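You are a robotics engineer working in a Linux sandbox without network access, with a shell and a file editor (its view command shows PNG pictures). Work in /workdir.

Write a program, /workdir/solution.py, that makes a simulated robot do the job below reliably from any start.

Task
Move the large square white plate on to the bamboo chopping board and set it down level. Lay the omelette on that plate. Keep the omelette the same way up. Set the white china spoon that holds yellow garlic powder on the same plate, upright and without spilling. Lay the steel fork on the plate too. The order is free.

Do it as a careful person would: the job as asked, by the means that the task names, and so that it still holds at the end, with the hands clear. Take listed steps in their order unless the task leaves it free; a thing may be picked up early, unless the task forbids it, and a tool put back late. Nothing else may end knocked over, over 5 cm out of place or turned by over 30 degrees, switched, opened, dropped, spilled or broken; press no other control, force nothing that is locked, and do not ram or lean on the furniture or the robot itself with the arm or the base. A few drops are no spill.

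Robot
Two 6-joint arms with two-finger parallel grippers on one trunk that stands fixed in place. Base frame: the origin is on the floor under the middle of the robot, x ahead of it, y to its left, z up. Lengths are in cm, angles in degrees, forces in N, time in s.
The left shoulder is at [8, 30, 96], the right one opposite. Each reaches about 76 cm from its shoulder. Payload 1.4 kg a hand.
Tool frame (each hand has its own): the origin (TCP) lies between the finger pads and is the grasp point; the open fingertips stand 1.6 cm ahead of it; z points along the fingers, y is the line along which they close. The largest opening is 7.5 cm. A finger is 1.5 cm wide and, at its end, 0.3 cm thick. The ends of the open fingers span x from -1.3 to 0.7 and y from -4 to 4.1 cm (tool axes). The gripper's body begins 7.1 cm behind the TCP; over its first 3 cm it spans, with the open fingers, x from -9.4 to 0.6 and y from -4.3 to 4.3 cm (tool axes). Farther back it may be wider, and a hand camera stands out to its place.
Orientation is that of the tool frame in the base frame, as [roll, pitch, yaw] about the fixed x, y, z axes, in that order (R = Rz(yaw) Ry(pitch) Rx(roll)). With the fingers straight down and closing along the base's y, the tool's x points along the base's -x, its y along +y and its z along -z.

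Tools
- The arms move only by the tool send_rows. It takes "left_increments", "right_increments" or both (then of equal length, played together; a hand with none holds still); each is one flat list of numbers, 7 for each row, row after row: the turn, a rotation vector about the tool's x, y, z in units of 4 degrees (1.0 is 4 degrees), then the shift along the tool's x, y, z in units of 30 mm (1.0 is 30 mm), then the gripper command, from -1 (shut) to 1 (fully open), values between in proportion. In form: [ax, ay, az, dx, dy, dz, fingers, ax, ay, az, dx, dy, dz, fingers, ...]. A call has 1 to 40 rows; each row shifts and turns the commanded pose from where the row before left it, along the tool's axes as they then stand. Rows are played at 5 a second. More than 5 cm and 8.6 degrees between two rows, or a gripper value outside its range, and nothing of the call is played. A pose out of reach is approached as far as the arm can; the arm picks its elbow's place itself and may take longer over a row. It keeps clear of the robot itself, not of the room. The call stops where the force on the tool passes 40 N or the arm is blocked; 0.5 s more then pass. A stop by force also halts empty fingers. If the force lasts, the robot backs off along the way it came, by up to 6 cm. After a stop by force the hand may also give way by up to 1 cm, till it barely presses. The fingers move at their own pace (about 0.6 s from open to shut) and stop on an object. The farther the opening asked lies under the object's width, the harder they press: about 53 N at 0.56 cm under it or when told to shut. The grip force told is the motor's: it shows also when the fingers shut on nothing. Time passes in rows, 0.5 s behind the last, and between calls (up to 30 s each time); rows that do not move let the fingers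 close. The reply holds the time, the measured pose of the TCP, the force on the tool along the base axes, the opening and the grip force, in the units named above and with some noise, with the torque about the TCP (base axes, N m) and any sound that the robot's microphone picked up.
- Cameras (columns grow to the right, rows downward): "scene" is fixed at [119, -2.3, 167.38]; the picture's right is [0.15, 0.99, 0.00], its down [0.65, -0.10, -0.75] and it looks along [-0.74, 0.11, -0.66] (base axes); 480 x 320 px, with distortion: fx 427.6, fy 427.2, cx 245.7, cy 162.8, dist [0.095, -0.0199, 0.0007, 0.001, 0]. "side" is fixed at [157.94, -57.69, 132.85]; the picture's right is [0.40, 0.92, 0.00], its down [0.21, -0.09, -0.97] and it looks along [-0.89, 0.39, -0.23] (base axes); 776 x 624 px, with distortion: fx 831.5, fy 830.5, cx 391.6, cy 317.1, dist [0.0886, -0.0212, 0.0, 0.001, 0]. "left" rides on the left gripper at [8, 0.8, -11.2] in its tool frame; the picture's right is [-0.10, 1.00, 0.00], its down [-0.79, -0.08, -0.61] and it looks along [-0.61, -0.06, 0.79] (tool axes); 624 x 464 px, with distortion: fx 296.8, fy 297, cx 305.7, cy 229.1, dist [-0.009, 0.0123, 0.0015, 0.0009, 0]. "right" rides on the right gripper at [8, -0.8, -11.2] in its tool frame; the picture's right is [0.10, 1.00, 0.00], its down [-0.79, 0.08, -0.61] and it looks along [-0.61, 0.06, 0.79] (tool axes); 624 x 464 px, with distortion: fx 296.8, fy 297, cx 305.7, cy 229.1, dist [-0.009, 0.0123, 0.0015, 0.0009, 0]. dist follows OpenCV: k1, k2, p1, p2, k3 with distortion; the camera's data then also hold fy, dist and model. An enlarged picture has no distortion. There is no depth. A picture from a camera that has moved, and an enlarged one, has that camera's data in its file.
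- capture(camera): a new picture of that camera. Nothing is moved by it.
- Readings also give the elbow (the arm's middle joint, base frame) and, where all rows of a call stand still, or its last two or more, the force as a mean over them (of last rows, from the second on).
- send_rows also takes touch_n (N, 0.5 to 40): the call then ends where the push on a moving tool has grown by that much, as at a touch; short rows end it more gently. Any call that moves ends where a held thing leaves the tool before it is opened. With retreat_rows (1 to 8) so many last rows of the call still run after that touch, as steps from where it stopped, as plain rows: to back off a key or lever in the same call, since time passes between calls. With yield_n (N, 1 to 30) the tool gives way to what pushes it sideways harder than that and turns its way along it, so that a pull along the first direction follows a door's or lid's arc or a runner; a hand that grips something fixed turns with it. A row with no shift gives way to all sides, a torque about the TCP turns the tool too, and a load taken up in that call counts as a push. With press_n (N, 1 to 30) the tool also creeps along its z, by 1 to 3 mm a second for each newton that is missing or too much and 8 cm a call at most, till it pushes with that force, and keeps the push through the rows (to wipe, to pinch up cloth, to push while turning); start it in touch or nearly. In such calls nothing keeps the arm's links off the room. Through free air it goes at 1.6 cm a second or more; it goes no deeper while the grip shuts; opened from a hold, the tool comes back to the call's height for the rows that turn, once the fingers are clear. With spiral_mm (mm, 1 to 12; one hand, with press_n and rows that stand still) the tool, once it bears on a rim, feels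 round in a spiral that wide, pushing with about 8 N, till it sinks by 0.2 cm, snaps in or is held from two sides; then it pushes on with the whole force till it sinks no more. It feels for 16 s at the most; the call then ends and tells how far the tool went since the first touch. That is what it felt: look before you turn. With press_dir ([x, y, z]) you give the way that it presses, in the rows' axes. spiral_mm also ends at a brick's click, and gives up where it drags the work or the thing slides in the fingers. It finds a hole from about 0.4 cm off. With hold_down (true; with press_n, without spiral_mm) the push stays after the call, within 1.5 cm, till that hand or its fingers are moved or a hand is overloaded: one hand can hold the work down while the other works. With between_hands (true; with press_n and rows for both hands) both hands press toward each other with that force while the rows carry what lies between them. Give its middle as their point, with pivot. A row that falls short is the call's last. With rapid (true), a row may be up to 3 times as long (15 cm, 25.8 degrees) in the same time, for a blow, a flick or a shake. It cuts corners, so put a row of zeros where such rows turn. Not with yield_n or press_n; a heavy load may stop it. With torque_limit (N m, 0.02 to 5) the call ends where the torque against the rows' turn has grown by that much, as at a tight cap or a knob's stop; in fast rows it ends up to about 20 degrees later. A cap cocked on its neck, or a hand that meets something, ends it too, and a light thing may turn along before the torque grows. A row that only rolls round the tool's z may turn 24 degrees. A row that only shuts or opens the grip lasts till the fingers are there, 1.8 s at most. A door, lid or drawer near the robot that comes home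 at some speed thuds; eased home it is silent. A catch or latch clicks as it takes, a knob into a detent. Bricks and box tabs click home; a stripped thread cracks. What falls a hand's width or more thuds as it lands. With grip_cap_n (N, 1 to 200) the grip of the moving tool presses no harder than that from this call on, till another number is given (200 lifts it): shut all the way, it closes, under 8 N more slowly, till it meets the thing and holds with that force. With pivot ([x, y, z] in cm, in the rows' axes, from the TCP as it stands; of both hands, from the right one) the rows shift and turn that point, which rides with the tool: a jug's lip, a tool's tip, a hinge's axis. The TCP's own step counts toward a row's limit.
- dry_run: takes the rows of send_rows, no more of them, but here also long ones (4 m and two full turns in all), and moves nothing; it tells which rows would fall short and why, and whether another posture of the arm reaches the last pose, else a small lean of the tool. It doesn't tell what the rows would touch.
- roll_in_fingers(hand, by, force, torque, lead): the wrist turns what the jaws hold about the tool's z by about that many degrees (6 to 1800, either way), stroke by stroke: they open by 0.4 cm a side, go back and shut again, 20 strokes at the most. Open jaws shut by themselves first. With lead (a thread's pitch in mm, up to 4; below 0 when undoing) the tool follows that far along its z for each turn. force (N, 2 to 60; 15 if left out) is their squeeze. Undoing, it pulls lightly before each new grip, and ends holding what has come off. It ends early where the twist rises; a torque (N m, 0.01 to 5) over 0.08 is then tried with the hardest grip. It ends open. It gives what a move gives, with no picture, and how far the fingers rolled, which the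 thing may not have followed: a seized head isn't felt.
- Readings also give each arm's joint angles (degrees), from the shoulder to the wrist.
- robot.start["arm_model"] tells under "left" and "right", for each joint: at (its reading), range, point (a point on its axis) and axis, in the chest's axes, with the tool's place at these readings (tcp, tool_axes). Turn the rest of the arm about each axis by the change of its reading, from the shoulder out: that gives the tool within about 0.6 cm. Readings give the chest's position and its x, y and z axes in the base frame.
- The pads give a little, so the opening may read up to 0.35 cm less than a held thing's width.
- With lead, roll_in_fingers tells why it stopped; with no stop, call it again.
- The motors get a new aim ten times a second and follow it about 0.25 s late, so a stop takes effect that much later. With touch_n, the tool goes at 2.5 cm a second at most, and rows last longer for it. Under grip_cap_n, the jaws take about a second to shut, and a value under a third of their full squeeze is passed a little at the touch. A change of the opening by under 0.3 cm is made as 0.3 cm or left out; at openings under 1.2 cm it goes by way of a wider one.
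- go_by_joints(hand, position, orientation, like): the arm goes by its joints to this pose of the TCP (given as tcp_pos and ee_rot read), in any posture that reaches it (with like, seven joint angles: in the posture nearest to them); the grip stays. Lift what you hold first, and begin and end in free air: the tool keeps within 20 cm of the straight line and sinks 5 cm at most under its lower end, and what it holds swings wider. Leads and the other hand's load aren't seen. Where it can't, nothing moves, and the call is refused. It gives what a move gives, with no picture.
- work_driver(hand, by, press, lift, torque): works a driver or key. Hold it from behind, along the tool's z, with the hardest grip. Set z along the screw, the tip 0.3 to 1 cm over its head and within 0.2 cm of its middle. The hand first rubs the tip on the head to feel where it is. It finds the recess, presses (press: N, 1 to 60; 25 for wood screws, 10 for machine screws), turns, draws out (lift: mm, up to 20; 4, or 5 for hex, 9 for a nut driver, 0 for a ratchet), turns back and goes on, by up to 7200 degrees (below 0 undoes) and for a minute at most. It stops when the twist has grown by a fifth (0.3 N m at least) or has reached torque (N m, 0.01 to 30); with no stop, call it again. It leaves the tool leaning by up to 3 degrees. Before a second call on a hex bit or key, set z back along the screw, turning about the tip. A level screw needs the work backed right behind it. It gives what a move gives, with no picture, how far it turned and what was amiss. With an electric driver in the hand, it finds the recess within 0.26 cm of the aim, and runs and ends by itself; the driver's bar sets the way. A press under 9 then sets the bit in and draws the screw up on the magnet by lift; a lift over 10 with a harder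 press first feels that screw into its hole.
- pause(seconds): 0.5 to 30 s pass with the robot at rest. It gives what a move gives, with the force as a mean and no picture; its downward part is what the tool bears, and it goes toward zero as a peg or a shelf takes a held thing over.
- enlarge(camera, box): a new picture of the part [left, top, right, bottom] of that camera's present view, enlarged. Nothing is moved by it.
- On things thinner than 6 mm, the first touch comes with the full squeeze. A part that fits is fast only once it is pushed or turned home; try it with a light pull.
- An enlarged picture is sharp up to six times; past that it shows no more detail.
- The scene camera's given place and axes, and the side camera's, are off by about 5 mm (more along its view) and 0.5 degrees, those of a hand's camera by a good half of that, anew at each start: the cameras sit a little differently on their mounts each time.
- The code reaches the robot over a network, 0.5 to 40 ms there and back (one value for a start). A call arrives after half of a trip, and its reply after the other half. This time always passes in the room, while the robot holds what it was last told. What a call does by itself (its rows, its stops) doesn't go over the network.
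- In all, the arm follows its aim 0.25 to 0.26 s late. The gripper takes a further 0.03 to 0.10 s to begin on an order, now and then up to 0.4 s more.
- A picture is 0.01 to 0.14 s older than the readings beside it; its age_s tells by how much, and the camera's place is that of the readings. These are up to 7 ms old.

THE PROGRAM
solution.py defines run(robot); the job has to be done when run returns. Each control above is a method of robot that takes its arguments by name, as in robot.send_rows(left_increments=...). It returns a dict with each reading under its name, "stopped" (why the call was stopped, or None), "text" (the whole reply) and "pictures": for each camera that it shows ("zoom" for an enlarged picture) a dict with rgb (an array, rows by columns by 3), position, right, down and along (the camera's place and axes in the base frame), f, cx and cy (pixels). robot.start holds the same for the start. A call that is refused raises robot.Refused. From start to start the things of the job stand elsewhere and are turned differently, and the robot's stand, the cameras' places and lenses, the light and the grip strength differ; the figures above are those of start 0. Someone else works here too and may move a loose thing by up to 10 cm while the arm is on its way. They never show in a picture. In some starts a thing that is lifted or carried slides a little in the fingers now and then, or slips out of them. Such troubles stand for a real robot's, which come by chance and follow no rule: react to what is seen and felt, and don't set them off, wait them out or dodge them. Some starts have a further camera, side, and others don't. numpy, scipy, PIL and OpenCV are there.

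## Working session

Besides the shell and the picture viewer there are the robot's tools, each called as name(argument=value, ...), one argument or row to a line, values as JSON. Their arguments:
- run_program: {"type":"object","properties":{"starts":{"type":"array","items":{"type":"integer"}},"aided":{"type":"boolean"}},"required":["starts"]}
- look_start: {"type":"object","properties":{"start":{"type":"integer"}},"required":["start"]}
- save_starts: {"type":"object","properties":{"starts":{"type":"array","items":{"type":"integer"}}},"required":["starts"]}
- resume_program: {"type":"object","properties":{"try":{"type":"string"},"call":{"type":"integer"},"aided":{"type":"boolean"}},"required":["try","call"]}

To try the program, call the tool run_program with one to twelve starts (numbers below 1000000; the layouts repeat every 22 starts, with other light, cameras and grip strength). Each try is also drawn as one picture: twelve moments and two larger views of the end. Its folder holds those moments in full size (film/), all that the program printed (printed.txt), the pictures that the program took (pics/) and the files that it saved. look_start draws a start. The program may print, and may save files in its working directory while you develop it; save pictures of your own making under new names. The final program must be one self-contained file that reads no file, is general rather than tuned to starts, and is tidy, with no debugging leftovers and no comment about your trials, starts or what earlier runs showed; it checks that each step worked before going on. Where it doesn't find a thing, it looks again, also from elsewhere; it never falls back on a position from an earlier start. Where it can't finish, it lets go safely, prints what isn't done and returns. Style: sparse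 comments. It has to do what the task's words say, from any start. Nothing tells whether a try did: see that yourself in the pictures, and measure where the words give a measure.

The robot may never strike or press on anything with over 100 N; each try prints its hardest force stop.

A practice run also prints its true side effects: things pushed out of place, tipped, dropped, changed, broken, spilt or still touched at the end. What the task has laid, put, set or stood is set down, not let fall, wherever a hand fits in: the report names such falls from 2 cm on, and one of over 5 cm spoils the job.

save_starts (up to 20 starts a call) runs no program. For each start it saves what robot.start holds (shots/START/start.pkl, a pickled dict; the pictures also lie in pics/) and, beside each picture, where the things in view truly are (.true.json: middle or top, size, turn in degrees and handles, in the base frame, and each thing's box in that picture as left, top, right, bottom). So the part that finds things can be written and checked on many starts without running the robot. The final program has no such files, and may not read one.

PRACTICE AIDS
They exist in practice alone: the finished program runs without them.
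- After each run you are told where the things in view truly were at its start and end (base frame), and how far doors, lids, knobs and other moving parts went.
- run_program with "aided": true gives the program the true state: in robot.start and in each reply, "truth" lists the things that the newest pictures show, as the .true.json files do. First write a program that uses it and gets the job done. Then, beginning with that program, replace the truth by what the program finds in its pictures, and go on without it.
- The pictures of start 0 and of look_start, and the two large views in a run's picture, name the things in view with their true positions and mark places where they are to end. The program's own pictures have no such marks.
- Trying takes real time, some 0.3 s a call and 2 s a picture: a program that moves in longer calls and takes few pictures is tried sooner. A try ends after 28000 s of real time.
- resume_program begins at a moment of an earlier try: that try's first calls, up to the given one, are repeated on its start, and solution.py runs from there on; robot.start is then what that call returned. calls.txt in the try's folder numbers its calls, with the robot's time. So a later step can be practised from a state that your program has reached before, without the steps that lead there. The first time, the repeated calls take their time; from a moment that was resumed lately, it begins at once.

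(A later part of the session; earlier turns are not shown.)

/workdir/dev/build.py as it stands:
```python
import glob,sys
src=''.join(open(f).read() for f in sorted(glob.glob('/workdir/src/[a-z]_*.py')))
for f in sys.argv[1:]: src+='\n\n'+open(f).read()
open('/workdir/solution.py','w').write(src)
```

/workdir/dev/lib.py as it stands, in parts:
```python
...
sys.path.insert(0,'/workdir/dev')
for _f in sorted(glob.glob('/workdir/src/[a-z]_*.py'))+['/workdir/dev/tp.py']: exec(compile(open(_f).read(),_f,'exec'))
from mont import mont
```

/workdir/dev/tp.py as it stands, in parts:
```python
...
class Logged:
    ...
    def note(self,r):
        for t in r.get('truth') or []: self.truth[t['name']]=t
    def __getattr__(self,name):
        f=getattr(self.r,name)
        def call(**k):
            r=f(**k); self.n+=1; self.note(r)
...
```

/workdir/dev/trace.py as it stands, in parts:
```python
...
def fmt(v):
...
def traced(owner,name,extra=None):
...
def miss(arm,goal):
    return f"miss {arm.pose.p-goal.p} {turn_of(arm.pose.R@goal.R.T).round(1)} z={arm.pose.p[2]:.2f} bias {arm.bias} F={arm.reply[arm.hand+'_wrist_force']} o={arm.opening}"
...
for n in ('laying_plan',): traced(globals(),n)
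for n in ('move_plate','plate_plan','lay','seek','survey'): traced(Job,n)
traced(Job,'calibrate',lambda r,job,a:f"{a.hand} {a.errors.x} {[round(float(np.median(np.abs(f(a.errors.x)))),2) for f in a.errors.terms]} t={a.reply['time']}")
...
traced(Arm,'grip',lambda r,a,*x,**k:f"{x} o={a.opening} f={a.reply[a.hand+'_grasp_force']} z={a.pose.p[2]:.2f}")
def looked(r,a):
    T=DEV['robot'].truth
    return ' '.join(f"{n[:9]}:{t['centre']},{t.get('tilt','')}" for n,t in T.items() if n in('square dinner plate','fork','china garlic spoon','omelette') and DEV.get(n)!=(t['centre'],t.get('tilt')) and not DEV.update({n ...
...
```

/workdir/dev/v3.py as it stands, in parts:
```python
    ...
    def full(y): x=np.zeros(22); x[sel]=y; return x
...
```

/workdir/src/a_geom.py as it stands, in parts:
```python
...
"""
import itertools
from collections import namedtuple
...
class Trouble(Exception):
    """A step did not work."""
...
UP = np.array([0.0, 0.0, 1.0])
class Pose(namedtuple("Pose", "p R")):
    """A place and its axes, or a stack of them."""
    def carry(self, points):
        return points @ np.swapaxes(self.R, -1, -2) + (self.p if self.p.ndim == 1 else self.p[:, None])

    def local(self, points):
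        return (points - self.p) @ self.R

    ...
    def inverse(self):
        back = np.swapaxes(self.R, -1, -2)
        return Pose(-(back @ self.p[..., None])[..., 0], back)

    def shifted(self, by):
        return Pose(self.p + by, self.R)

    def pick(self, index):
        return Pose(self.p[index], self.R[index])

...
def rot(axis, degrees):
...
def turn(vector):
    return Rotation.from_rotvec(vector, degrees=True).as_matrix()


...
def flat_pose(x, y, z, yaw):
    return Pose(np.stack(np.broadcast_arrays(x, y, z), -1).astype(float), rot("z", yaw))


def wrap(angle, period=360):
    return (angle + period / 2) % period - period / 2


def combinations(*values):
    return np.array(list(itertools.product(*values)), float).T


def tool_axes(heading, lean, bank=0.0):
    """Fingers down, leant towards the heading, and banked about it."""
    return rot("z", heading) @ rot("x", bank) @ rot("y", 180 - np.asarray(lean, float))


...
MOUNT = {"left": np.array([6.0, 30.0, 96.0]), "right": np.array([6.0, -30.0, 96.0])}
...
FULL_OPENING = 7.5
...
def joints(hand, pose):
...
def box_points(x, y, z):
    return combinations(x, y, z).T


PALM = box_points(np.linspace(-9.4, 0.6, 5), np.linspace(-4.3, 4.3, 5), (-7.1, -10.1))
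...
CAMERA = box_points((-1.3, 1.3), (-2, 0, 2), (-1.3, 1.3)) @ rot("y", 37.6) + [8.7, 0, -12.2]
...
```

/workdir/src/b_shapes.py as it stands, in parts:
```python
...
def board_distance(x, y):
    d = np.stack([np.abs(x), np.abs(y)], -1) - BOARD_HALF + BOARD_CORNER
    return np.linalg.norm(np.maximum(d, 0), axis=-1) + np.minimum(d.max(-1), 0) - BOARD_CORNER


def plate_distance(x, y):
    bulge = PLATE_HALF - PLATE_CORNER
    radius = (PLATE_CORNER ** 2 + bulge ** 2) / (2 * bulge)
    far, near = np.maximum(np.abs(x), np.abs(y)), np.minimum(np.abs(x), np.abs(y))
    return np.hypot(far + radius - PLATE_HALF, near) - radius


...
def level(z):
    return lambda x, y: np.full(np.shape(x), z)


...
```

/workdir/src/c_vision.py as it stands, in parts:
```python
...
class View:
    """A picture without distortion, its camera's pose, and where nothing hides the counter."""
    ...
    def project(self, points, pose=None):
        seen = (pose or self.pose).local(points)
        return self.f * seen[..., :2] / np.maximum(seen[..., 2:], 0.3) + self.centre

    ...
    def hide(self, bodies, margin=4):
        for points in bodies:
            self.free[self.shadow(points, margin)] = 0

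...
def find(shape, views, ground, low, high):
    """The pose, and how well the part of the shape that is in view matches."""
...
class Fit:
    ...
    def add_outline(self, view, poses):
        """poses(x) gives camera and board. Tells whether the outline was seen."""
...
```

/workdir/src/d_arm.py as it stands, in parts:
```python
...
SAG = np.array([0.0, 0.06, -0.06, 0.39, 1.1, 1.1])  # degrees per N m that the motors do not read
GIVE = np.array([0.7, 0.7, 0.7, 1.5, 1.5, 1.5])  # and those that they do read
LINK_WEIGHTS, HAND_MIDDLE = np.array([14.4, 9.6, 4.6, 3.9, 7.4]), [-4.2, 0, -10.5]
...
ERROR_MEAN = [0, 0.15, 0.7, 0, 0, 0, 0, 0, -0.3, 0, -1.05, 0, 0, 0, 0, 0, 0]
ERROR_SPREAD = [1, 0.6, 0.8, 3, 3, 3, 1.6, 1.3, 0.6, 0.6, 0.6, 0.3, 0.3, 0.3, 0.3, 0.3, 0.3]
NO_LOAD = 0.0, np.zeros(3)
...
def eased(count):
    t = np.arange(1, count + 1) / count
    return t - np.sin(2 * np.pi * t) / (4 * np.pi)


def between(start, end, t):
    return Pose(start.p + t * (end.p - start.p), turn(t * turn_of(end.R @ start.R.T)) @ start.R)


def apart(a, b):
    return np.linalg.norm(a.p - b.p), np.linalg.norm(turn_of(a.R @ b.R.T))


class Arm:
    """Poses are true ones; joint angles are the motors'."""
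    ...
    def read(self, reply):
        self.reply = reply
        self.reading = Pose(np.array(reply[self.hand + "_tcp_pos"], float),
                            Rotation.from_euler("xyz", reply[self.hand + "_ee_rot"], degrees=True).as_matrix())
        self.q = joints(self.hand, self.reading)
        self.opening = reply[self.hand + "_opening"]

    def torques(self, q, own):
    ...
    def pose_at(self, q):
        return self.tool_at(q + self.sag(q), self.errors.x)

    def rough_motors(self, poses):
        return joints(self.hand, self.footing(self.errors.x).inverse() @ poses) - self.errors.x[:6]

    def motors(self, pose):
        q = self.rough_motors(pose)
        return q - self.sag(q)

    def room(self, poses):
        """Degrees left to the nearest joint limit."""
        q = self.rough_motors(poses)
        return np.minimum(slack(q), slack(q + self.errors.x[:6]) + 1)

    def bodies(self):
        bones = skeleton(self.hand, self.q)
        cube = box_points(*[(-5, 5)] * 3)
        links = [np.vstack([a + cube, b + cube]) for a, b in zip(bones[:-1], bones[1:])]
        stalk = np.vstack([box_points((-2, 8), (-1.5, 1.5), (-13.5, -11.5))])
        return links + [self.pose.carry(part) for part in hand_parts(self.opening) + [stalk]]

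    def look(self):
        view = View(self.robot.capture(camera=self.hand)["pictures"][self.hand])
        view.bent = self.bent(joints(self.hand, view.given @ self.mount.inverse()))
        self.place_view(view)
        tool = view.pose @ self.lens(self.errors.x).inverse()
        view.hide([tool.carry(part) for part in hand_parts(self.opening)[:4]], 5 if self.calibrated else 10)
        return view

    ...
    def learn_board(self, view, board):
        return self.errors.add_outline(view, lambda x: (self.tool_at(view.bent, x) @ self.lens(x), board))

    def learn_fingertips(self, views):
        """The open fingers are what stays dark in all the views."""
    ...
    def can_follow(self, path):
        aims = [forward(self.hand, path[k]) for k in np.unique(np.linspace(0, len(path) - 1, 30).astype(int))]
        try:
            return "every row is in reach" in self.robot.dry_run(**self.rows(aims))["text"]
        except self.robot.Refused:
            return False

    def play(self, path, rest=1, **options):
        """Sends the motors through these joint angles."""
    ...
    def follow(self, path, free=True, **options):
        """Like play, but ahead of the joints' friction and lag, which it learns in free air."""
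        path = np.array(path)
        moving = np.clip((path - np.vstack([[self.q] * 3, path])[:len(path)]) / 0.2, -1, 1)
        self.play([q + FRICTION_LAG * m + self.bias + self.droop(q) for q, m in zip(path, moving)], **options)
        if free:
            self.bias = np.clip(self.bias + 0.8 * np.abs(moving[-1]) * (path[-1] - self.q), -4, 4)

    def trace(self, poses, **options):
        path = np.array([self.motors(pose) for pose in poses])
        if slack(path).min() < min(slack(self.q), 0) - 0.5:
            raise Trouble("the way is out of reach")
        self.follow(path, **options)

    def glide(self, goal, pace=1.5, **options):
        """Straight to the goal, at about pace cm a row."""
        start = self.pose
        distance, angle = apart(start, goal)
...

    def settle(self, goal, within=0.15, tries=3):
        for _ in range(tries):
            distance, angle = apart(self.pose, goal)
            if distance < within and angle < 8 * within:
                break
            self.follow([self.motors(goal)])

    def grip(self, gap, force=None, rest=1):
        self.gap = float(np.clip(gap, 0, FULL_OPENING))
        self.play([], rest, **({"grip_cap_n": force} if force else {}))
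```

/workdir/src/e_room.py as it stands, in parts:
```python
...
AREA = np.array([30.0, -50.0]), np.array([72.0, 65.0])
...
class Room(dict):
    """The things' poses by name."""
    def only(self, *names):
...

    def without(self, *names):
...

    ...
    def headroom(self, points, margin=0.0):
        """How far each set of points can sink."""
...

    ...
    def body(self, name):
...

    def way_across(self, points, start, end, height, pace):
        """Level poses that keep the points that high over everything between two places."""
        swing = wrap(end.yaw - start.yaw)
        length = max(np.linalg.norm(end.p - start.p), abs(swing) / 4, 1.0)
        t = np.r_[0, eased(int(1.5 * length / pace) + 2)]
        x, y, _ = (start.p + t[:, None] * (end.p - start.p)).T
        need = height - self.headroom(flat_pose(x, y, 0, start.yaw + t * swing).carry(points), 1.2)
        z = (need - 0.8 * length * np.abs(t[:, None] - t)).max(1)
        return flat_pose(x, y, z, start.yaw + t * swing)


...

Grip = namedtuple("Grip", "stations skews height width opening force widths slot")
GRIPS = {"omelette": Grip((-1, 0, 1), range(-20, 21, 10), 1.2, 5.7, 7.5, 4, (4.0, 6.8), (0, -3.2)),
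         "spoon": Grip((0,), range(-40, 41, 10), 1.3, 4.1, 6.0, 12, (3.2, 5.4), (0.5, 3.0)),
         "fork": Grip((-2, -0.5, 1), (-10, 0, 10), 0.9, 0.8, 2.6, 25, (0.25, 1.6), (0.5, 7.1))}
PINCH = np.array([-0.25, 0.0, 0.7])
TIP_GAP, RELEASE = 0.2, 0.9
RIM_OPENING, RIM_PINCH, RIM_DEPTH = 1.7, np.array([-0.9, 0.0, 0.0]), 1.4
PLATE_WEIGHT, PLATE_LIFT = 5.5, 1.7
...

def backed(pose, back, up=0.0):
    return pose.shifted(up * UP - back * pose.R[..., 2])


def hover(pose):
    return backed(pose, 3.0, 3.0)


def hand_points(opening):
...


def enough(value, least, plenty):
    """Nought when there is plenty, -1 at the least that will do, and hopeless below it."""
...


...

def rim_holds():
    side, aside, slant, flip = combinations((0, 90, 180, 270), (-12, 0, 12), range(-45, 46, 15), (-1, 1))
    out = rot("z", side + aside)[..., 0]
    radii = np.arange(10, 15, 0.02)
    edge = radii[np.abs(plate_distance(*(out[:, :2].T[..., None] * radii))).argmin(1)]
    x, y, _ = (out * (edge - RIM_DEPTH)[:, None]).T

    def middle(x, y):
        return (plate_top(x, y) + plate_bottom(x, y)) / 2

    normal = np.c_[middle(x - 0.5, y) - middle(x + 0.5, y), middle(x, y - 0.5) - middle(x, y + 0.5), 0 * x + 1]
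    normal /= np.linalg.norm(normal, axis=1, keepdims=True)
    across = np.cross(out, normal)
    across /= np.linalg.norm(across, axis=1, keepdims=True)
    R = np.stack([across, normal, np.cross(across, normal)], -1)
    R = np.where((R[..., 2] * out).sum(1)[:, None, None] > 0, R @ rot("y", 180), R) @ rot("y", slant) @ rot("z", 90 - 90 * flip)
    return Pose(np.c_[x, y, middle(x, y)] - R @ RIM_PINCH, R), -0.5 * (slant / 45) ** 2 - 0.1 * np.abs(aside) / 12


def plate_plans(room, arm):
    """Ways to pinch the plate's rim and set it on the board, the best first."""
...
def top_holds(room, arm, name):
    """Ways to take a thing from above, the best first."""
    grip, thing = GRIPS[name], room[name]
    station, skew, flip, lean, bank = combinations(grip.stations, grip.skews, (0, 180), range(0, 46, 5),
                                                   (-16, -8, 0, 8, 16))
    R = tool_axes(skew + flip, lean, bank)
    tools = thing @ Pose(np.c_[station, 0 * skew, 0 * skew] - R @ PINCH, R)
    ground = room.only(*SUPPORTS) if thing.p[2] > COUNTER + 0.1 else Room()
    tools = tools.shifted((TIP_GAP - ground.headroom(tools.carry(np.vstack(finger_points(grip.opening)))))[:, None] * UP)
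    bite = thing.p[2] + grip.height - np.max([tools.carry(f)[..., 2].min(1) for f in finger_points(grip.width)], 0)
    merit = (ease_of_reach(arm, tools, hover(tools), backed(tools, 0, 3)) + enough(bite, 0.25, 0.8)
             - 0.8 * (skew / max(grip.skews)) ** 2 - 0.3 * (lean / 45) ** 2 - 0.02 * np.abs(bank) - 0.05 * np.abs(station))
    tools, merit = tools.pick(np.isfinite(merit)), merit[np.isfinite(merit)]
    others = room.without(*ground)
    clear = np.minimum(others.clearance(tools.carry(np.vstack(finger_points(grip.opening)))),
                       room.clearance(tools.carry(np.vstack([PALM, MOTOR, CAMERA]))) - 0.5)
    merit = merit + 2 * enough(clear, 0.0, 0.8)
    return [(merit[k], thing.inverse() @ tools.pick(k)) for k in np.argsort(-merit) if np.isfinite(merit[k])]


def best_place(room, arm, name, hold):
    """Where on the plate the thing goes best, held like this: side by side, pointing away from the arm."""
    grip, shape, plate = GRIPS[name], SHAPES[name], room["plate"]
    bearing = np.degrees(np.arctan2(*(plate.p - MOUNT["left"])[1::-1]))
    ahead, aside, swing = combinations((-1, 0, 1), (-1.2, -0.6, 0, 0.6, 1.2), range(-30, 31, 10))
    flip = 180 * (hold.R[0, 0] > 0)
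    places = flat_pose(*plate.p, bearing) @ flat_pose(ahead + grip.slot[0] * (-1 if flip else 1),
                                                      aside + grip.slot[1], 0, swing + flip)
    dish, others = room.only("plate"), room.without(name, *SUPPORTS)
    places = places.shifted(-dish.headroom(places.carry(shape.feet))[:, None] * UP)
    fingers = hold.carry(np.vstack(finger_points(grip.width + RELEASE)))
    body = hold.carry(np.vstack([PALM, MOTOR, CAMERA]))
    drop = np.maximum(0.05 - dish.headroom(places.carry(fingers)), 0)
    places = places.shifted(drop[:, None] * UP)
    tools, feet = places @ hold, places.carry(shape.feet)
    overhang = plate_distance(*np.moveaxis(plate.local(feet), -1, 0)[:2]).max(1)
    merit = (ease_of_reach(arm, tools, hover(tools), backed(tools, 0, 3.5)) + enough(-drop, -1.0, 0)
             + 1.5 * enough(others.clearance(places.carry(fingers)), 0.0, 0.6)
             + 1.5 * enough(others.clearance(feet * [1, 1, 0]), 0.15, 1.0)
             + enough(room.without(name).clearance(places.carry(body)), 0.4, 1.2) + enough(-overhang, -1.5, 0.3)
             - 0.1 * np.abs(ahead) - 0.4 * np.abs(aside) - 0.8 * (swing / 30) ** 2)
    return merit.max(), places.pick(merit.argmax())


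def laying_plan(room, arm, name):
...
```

```bash
cd /workdir; python3 - <<'E'
s=open('src/d_arm.py').read()
s=s.replace('GIVE = np.array([0.7, 0.7, 0.7, 1.5, 1.5, 1.5])','GIVE = np.array([0.75, 0.75, 0.75, 5.7, 5.7, 5.7])')
s=s.replace('def settle(self, goal, within=0.15, tries=3):','def settle(self, goal, within=0.3, tries=3):')
s=s.replace('''        self.opening = reply[self.hand + "_opening"]
''','''        self.opening, self.squeeze = reply[self.hand + "_opening"], reply[self.hand + "_grasp_force"]
''')
s=s.replace('''    def grip(self, gap, force=None, rest=1):
        self.gap''','''    def lower(self, goal):
        """The last of the way down, gently and far enough."""
        self.glide(backed(goal, 0, 0.7), 0.6)
        self.glide(goal, 0.25, free=False)
        short = self.pose.p[2] - goal.p[2]
        if short > 0.15:
            self.play([joints(self.hand, self.aim.shifted(-min(short, 0.4) * UP))])

    def grip(self, gap, force=None, rest=1):
        self.gap''')
s=s.replace('''def apart(a, b):''','''def backed(pose, back, up=0.0):
    return pose.shifted(up * UP - back * pose.R[..., 2])


def apart(a, b):''')
open('src/d_arm.py','w').write(s)

s=open('src/e_room.py').read()
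s=s.replace('''def backed(pose, back, up=0.0):
    return pose.shifted(up * UP - back * pose.R[..., 2])


''','')
a=s.index('Grip = namedtuple'); b=s.index('PINCH = ')
s=s[:a]+'''# Where along it and how askew a thing may be taken, its height and width there, the fingers' opening before and
# on it, their force, how far its ends droop, and its place on the plate.
Grip = namedtuple("Grip", "stations skews height width opening shut force droop slot")
GRIPS = {"omelette": Grip((0,), range(-20, 21, 10), 1.2, 5.7, 7.5, 3.9, 6, 2.6, (0, -3.2)),
         "spoon": Grip((0,), range(-40, 41, 10), 1.3, 4.1, 6.0, 0, 15, 0, (0.5, 3.0)),
         "fork": Grip((-2, -0.5, 1), (-10, 0, 10), 0.9, 0.8, 2.6, 0, 30, 0, (0.5, 7.1))}
'''+s[b:]
s=s.replace('PINCH = np.array([-0.25, 0.0, 0.7])','PINCH = np.array([-0.05, 0.0, 0.7])')
s=s.replace('''    def way_across(''','''    def is_laid(self, name):
        """Whether the plate stands flat on the board, or a thing lies well on the plate."""
        if name not in self or "plate" not in self:
            return False
        if name == "plate":
            return board_distance(*self["board"].local(self["plate"].p)[:2]) < -PLATE_FOOT - 0.5
        feet = SHAPES[name].feet
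        feet = self[name].carry(feet[feet[:, 2] < 0.3])
        return (np.hypot(*self["plate"].local(self[name].p)[:2]) < GRIPS[name].leeway
                and plate_distance(*self["plate"].local(feet).T[:2]).max() < 0)

    def way_across(''')
s=s.replace('droop slot")','droop slot leeway")').replace('(0, -3.2)),','(0, -3.2), 5.5),').replace('(0.5, 3.0)),','(0.5, 3.0), 5.0),').replace('(0.5, 7.1))}','(0.5, 7.1), 9.0)}')
s=s.replace("and its place on the plate.","its place on the plate, and how far from the middle it may end.")
s=s.replace("backed(tools, 0, 3)) + enough(bite","backed(tools, 0, 3 + grip.droop)) + enough(bite")
s=s.replace("backed(tools, 0, 3.5)) + enough(-drop","backed(tools, 0, 3.5 + grip.droop)) + enough(-drop")
open('src/e_room.py','w').write(s)
E
cat > src/f_job.py <<'E'


# ---------------------------------------------------------------- the job

STEPS = {"plate": "the plate is not on the board", "omelette": "the omelette is not on the plate",
         "spoon": "the garlic spoon is not on the plate", "fork": "the fork is not on the plate"}


class Lost(Trouble):
    """A thing is not where it was taken to be."""


class Job:
    def __init__(self, robot):
        self.robot = robot
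        self.arms = {hand: Arm(robot, hand) for hand in MOUNT}
        self.left = self.arms["left"]
        self.scene = View(robot.start["pictures"]["scene"])
        self.room = Room()
        self.done = set()
        self.at_work = self.hold = None
        self.searches = 0

    # ------------------------------------------------------------ getting about

    def travel(self, arm, goal, pace=4.0):
        """By the joints, in an arc that clears everything."""
        start, end = arm.q, arm.motors(goal)
        points = hand_points(arm.gap)
        for lift in range(0, 41, 5):
            def way(t):
                return start + t * (end - start) - [0, lift * np.sin(np.pi * t), 0, 0, 0, 0]

            poses = [arm.pose_at(way(t)) for t in np.linspace(0, 1, 21)]
            swept = np.array([pose.carry(points) for pose in poses])
            over = np.minimum(self.room.headroom(swept, 1.5), swept[..., 2].min(1) - COUNTER - 3)
            steps = np.array([apart(a, b) for a, b in zip(poses, poses[1:])]).max(0) * 20
            path = [way(t) for t in eased(int(1.4 * max(steps[0], steps[1] / 1.8) / pace) + 2)]
            if over.min() >= min(over[0], over[-1], 2.5) - 0.3 and arm.can_follow(path):
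                return arm.follow(path)
        raise Trouble(f"the {arm.hand} arm has no free way")

    def park(self, arm):
        side = np.sign(MOUNT[arm.hand][1])
        goal = Pose(np.array([21.0, 35 * side, 105]), tool_axes(18 * side, 20))
        if arm.pose.p[2] < COUNTER:
            arm.glide(Pose(np.r_[arm.pose.p[:2] - [3, 0], COUNTER + 10], arm.pose.R), 2.5)
        if apart(arm.pose, goal)[0] > 2:
            self.travel(arm, goal)

    # ------------------------------------------------------------ looking

    def zoom(self, low, high):
        """An enlarged scene picture of that part of the counter."""
        corners = self.scene.project(box_points(*zip(low, high), (COUNTER, COUNTER + 5)))
        size = np.array(self.scene.free.shape[::-1])
        box = np.r_[corners.min(0).clip(0, size - 40), corners.max(0).clip(40, size)]
        view = View(self.robot.enlarge(camera="scene", box=[int(v) for v in box])["pictures"]["zoom"])
        view.pose = self.scene.pose
        for arm in self.arms.values():
            view.hide(arm.bodies())
        return view

    def around(self, name, reach):
        return self.room[name].p[:2] - reach, self.room[name].p[:2] + reach

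    def zoom_on(self, name, spare=4.0):
        return self.zoom(*self.around(name, SHAPES[name].size + spare))

    def overview(self, x, y):
        """What the left hand sees of that spot from high up."""
        arm = self.left
        heading = np.degrees(np.arctan2(*((x, y) - MOUNT["left"][:2])[::-1]))
        back, lean = combinations(range(2, 36, 2), range(0, 41, 5))
        poses = Pose([x, y, COUNTER + 15] - back[:, None] * rot("z", heading)[:, 0], tool_axes(heading, lean))
        seen = (poses @ arm.mount).inverse().carry(np.array([[x, y, COUNTER + 2]]))[:, 0]
        merit = enough(arm.room(poses), 4, 10) - 5 * np.abs(seen[:, 1] / seen[:, 2] + 0.33) - 0.02 * lean
        if arm.gap < FULL_OPENING:
            arm.grip(FULL_OPENING)
        self.travel(arm, poses.pick(merit.argmax()))
        return arm.look()

    def match(self, name, views, area):
        if name in GRIPS:
            return find(SHAPES[name], views, self.room.only("board", "plate").height, *area)
        return find(SHAPES[name], views, level(COUNTER + SCALE_HEIGHT * (name == "plate")), *area)

    def locate(self, name, views, area):
        """Finds the thing anew, and tells how far it has moved and turned."""
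        pose, score = self.match(name, views, area)
        if score < SHAPES[name].sure:
            raise Lost(f"the {name} is not to be seen")
        before, period = self.room.get(name, pose), SHAPES[name].period
        self.room[name] = flat_pose(*pose.p, before.yaw + wrap(pose.yaw - before.yaw, period))
        return apart(before, self.room[name])

    def confirm(self, name, views, within, turned):
        distance, angle = self.locate(name, views, self.around(name, 12))
        if distance > within or angle > turned:
            raise Lost(f"the {name} has been moved")

    def survey(self):
        """Finds board and plate, and sets the scene camera right by the board."""
        self.room.clear()
        whole = self.zoom(*AREA)
        for name in ("board", "plate"):
            self.locate(name, [whole], AREA)
        view, board = self.zoom_on("board", 0), self.room["board"]
        view.hide([self.room.body("plate")])

        def poses(x):
            return Pose(view.given.p + x[:3], turn(x[3:6]) @ view.given.R), flat_pose(x[6], x[7], COUNTER, x[8])

        fit = Fit([0] * 6 + [*board.p[:2], board.yaw], [0.5] * 3 + [0.4] * 3 + [0.6, 0.6, 2])
        if fit.add_outline(view, poses):
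            self.scene.pose, self.room["board"] = poses(fit.x)
        self.locate("plate", [self.zoom_on("plate")], self.around("plate", 2))
        self.room["scale"] = flat_pose(*self.room["plate"].p[:2], COUNTER, 0)

    def calibrate(self, arm):
        arm.errors, views = Fit(ERROR_MEAN, ERROR_SPREAD), []
        arm.grip(FULL_OPENING)
        for goal in itertools.islice(board_views(self.room, arm), 14):
            try:
                self.travel(arm, goal)
            except Trouble:
                continue
            view = arm.look()
            view.hide([self.room.body("plate")], 8 if views else 25)
            if arm.learn_board(view, self.room["board"]):
                views.append(view)
            if len(views) == 6:
                break
        if len(views) < 4:
            raise Lost(f"the {arm.hand} hand's camera does not see the board")
        arm.learn_fingertips(views)
        board = self.room["board"]
        self.confirm("board", [self.zoom_on("board")], 1.0, 3)
        self.room["board"], arm.calibrated = board, True

    def seek(self, names):
        """Looks over the counter, each time from other places."""
        x, y = self.room["board"].p[:2] + [(-3, 0), (7, 6), (-8, -7)][self.searches % 3]
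        spots = (-20, -2) if "plate" in names else (16, 32)
        self.searches += 1
        views = [self.overview(x, y + ahead) for ahead in spots]
        self.park(self.left)
        area = np.array([AREA[0][0], y + spots[0] - 26]), np.array([AREA[1][0], y + spots[1] + 18])
        views.append(self.zoom(*area))
        for name in names:
            pose, score = self.match(name, views, area)
            if score > 0.7 * SHAPES[name].sure:
                self.room[name] = pose
            elif name in GRIPS:
                self.room.pop(name, None)

    # ------------------------------------------------------------ taking hold and letting go

    def is_holding(self):
        arm, name = self.at_work
        if name == "plate":
            return 0.12 < arm.opening < 1.2 and arm.gap == 0
        grip = GRIPS[name]
        if grip.shut:
            return arm.gap == grip.shut and arm.squeeze > 0.4
        return arm.gap == 0 and 0.3 * grip.width < arm.opening < grip.width + 1.3

    def check_hold(self):
        if not self.is_holding():
            raise Lost(f"the {self.at_work[1]} is not in the fingers")

    def let_go(self):
        """Sets down what is still held, frees the fingers and lifts the hand clear."""
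        arm, name = self.at_work
        hold, self.hold = self.hold, None
        if hold and self.is_holding():
            thing = arm.pose @ hold.inverse()
            sink = self.room.without(name).headroom(thing.carry(SHAPES[name].feet))
            arm.glide(backed(arm.pose, 0, -sink), 0.4, free=False)
        self.release()

    def release(self):
        arm, name = self.at_work
        self.hold = None
        if arm.load is not NO_LOAD:
            goal = arm.pose
            arm.load, arm.bias = NO_LOAD, np.zeros(6)
            arm.trace([goal], free=False)
        if name == "plate":
            arm.grip(RIM_OPENING, rest=3)
            arm.glide(backed(arm.pose, 4.5), 0.8, free=False)
            arm.glide(backed(arm.pose, 0, 6))
        else:
            arm.grip(max(arm.gap, arm.opening + RELEASE, GRIPS[name].width + RELEASE), rest=4)
            start = arm.pose
            arm.glide(backed(start, 0, 2.6), 0.7, free=False)
            arm.glide(hover(start))
        self.at_work = None

    # ------------------------------------------------------------ the plate

    def plate_plan(self):
        for arm in self.arms.values():
            for plan in plate_plans(self.room, arm)[:6]:
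                take, put = self.room["plate"] @ plan.hold, plan.place @ plan.hold
                stops = [backed(take, 4.5, 6), backed(take, 4.5), take, put, backed(put, 4.5), backed(put, 4.5, 6)]
                ends = [arm.q] + [arm.motors(pose) for pose in stops]
                if arm.can_follow(np.vstack([np.linspace(a, b, 6) for a, b in zip(ends, ends[1:])])):
                    return plan
        raise Trouble("the plate is out of reach")

    def take_plate(self, arm, hold):
        arm.grip(RIM_OPENING)
        self.travel(arm, backed(self.room["plate"] @ hold, 4.5, 6))
        self.confirm("plate", [self.zoom_on("plate")], 1.0, 5)
        take = self.room["plate"] @ hold
        arm.glide(backed(take, 4.5))
        arm.settle(backed(take, 4.5))
        self.at_work = arm, "plate"
        arm.glide(take, 0.8)
        arm.settle(take, tries=1)
        self.confirm("plate", [self.zoom_on("plate")], 0.7, 5)
        arm.grip(0, 200, rest=4)
        self.check_hold()
        self.hold = self.room["plate"].inverse() @ arm.pose

    def carry_plate(self, arm, place):
        start, end = arm.pose @ self.hold.inverse(), place.shifted(PLATE_LIFT * UP)
        arm.trace([between(start, end, t) @ self.hold for t in eased(int(apart(start, end)[0]) + 3)])
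        arm.settle(end @ self.hold, 0.4)
        self.check_hold()
        self.room["plate"] = end

    def move_plate(self):
        plan = self.plate_plan()
        arm, place = plan.arm, plan.place
        if arm is not self.left:
            self.park(self.left)
        if not arm.calibrated:
            return self.calibrate(arm)
        self.take_plate(arm, plan.hold)
        lifted = backed(arm.pose, 0, PLATE_LIFT)
        arm.load = PLATE_WEIGHT, self.hold.inverse().p
        arm.glide(lifted, 0.4)
        arm.settle(lifted)
        self.carry_plate(arm, place)
        board, view = self.room["board"], self.zoom_on("board", 8)
        view.hide([self.room.body("plate")])
        if self.locate("board", [view], self.around("board", 11))[0] > 1.5:
            place = place.shifted(self.room["board"].p - board.p)
            self.carry_plate(arm, place)
        else:
            self.room["board"] = board
        arm.glide(place @ self.hold, 0.4, free=False)
        self.room["plate"] = place
        self.release()
        if arm is not self.left:
            self.park(arm)
        self.locate("plate", [self.overview(*place.p[:2]), self.zoom_on("plate")], self.around("plate", 6))

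    # ------------------------------------------------------------ the things

    def close_in(self, name):
        """Brings the hand over the thing, until a fresh look agrees with the plan."""
        arm = self.left
        if arm.gap < FULL_OPENING:
            arm.grip(FULL_OPENING)
        for _ in range(5):
            plan = laying_plan(self.room, arm, name)
            if plan is None:
                raise Trouble(f"there is no safe way to take the {name}")
            self.travel(arm, hover(self.room[name] @ plan.hold))
            view = arm.look()
            moves = [self.locate(name, [view], self.around(name, 12))]
            views = [view, self.zoom(*self.around(name, 20))]
            for other in set(GRIPS) & set(self.room) - self.done - {name}:
                if apart(self.room[other], self.room[name])[0] < 18 + SHAPES[other].size:
                    with contextlib.suppress(Lost):
                        moves.append((self.locate(other, views, self.around(other, 11))[0] / 2, 0))
            if (np.array(moves) < (0.8, 10)).all():
                return plan
        raise Lost(f"the {name} does not stay in place")

    def look_at_hold(self):
        """Notes how the thing now sits in the fingers."""
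        arm, name = self.at_work
        self.check_hold()
        if not GRIPS[name].droop:
            thing = arm.pose @ self.hold.inverse()
            seen, score = find(SHAPES[name], [arm.look()], level(thing.p[2]), thing.p[:2] - 3, thing.p[:2] + 3)
            if score > SHAPES[name].sure and abs(wrap(seen.yaw - thing.yaw)) < 50:
                self.hold = Pose(seen.p, rot("z", seen.yaw - thing.yaw) @ thing.R).inverse() @ arm.pose

    def lay(self, name):
        arm, grip = self.left, GRIPS[name]
        plan = self.close_in(name)
        arm.grip(grip.opening)
        arm.glide(backed(self.room[name] @ plan.hold, 0, 2.8))
        self.at_work = arm, name
        self.confirm(name, [arm.look()], 0.8, 10)
        arm.lower(self.room[name] @ plan.hold)
        arm.grip(grip.shut, grip.force, rest=7)
        self.check_hold()
        self.hold = self.room[name].inverse() @ arm.pose
        self.look_at_hold()
        start = flat_pose(*(arm.pose @ self.hold.inverse()).p, (arm.pose @ self.hold.inverse()).yaw)
        del self.room[name]
        merit, place = best_place(self.room, arm, name, self.hold)
        if not np.isfinite(merit):
            place = plan.place
        feet = SHAPES[name].feet
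        feet = feet - grip.droop * (0.3 + 0.7 * np.abs(feet[:, :1]) / SHAPES[name].size) * UP
        way = self.room.way_across(np.vstack([feet, self.hold.carry(hand_points(arm.opening))]), start, place, 1.0, 1.2)
        arm.glide(way.pick(0) @ self.hold, 0.7)
        self.check_hold()
        arm.trace([way.pick(k) @ self.hold for k in range(1, len(way.p))])
        self.look_at_hold()
        arm.glide(backed(place @ self.hold, 0, way.p[-1, 2] - place.p[2]), 0.7)
        arm.lower(place @ self.hold)
        self.room[name] = place
        self.release()
        arm.grip(FULL_OPENING, rest=2)
        self.locate(name, [arm.look()], self.around(name, 3))

    # ------------------------------------------------------------ all in turn

    def next_thing(self):
        """The first that is easy to take, or else the easiest."""
        waiting = [name for name in GRIPS if name not in self.done]
        if any(name not in self.room for name in waiting):
            self.seek(waiting)
        merits = {}
        for name in waiting:
            if self.room.is_laid(name):
                return name
            plan = name in self.room and laying_plan(self.room, self.left, name)
            if plan:
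                merits[name] = max(plan.merit, -9) if plan.merit < -2 else 0
        if not merits:
            raise Lost(f"the {waiting[0]} is not to be found, or cannot be taken")
        return max(merits, key=merits.get)

    def inspect(self):
        """Looks whether everything is where it belongs."""
        views = [self.overview(*self.room["plate"].p[:2])]
        self.park(self.left)
        views.append(self.zoom_on("plate"))
        for name in STEPS:
            self.done.discard(name)
            self.locate(name, views, self.around(name, 5))
            if self.room.is_laid(name):
                self.done.add(name)

    def step(self):
        """Does the next thing that is needed, and tells whether all is done."""
        if not self.left.calibrated:
            for arm in self.arms.values():
                self.park(arm)
            self.survey()
            self.calibrate(self.left)
        elif "plate" not in self.done:
            if not self.room.is_laid("plate"):
                self.move_plate()
            if self.room.is_laid("plate"):
                self.done.add("plate")
        elif self.done != set(STEPS):
            name = self.next_thing()
            if not self.room.is_laid(name):
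                self.lay(name)
            if self.room.is_laid(name):
                self.done.add(name)
        else:
            self.inspect()
            return self.done == set(STEPS)
        return False

    def recover(self):
        """Frees the hand and looks afresh for what is not yet in place."""
        if self.at_work:
            self.let_go()
        if not self.left.calibrated:
            return
        self.park(self.arms["right"])
        if "plate" in self.done:
            for name in set(GRIPS) - self.done:
                self.room.pop(name, None)
        else:
            self.seek(["board", "plate"])


def run(robot):
    job, trouble = Job(robot), None
    for _ in range(24):
        try:
            if trouble:
                job.recover()
                trouble = None
            if job.step():
                return
        except Trouble as error:
            trouble = error
    with contextlib.suppress(Trouble):
        if job.at_work:
            job.let_go()
        for arm in job.arms.values():
            job.park(arm)
    print("Not done:", "; ".join(STEPS[name] for name in STEPS if name not in job.done), f"({trouble})")
E
python3 - <<'E'
s=open('/workdir/src/a_geom.py').read()
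s=s.replace("import itertools","import contextlib\nimport itertools")
open('/workdir/src/a_geom.py','w').write(s)
s=open('/workdir/src/e_room.py').read()
s=s.replace('''def rim_holds():''','''def board_views(room, arm):
    """Hand poses that show the board well, each as unlike the others as can be."""
    board, plate = room["board"], room["plate"]
    x, y, z, heading, lean, roll = np.hstack([
        combinations(np.arange(24, 53, 4), board.p[1] + np.arange(-30, 31, 6), (101, 104, 108),
                     np.arange(-100, 101, 20), *manner)
        for manner in (((0, 15, 30), (0,)), ((60, 75), (-90, 90)))])
    poses = Pose(np.c_[x, y, z], tool_axes(heading, lean) @ rot("z", roll))
    poses = poses.pick(arm.room(poses) > 12)
    hand = poses.carry(np.vstack([PALM[::3], CAMERA[::3]]))
    poses = poses.pick((hand[..., 2].min(1) > COUNTER + 10) & (hand[..., 0].min(1) > 17))
    eyes = poses @ arm.mount
    edge = BOARD_OUTLINE[0][::4]
    marks = board.carry(np.c_[edge, np.full(len(edge), 0.5)])
    seen = eyes.inverse().carry(marks)
    u, v = np.moveaxis(seen[..., :2] / np.maximum(seen[..., 2:], 0.1), -1, 0)
    rays = eyes.p[:, None] - marks
    crossing = plate.local(marks + rays * (plate.p[2] + PLATE_HEIGHT - marks[:, 2:]) / rays[..., 2:])
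    worth = ((np.abs(u) < 0.92) & (v > -0.66) & (v < 0.2) & ((v < -0.1) | (np.abs(np.abs(u) - 0.45) > 0.2))
             & (plate_distance(crossing[..., 0], crossing[..., 1]) > 1.5)
             & (rays[..., 2] > 0.25 * np.linalg.norm(rays, axis=2))).mean(1)
    good = worth > 0.75 * worth.max()
    poses, worth = poses.pick(good), worth[good]
    q = arm.rough_motors(poses) * [1.5, 1, 1, 1, 1, 0.5]
    chosen = [worth.argmax()]
    while True:
        yield poses.pick(chosen[-1])
        chosen.append((np.linalg.norm(q[:, None] - q[chosen], axis=2).min(1) * worth).argmax())


def rim_holds():''')
open('/workdir/src/e_room.py','w').write(s)
s=open('/workdir/dev/trace.py').read()
s=s.replace("for n in ('move_plate','plate_plan','lay','seek','survey'): traced(Job,n)","""for n in ('move_plate','plate_plan','lay','seek','survey','recover','let_go','inspect','next_thing','close_in'): traced(Job,n)
traced(Arm,'lower',lambda r,a,g:miss(a,g))
traced(Job,'look_at_hold',lambda r,j:fmt(j.hold))""")
a=s.index('def looked'); b=s.index('_init=')
s=s[:a]+s[b:]
open('/workdir/dev/trace.py','w').write(s)
s=open('/workdir/dev/tp.py').read()
s=s.replace("""        for t in r.get('truth') or []: self.truth[t['name']]=t""","""        for t in r.get('truth') or []:
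            o=self.truth.get(t['name']); self.truth[t['name']]=t
            if o and t['name'] in('square dinner plate','fork','china garlic spoon','omelette','bamboo chopping board','kitchen scale') and (o['centre'],o.get('tilt'),o.get('yaw'))!=(t['centre'],t.get('tilt'),t.get('yaw')):
                print('      TRUE #%d'%self.n,t['name'],t['centre'],'yaw',t.get('yaw'),'tilt',t.get('tilt'))""")
open('/workdir/dev/tp.py','w').write(s)
E
python3 dev/build.py dev/tp.py dev/trace.py
```

```text
(no output)
```

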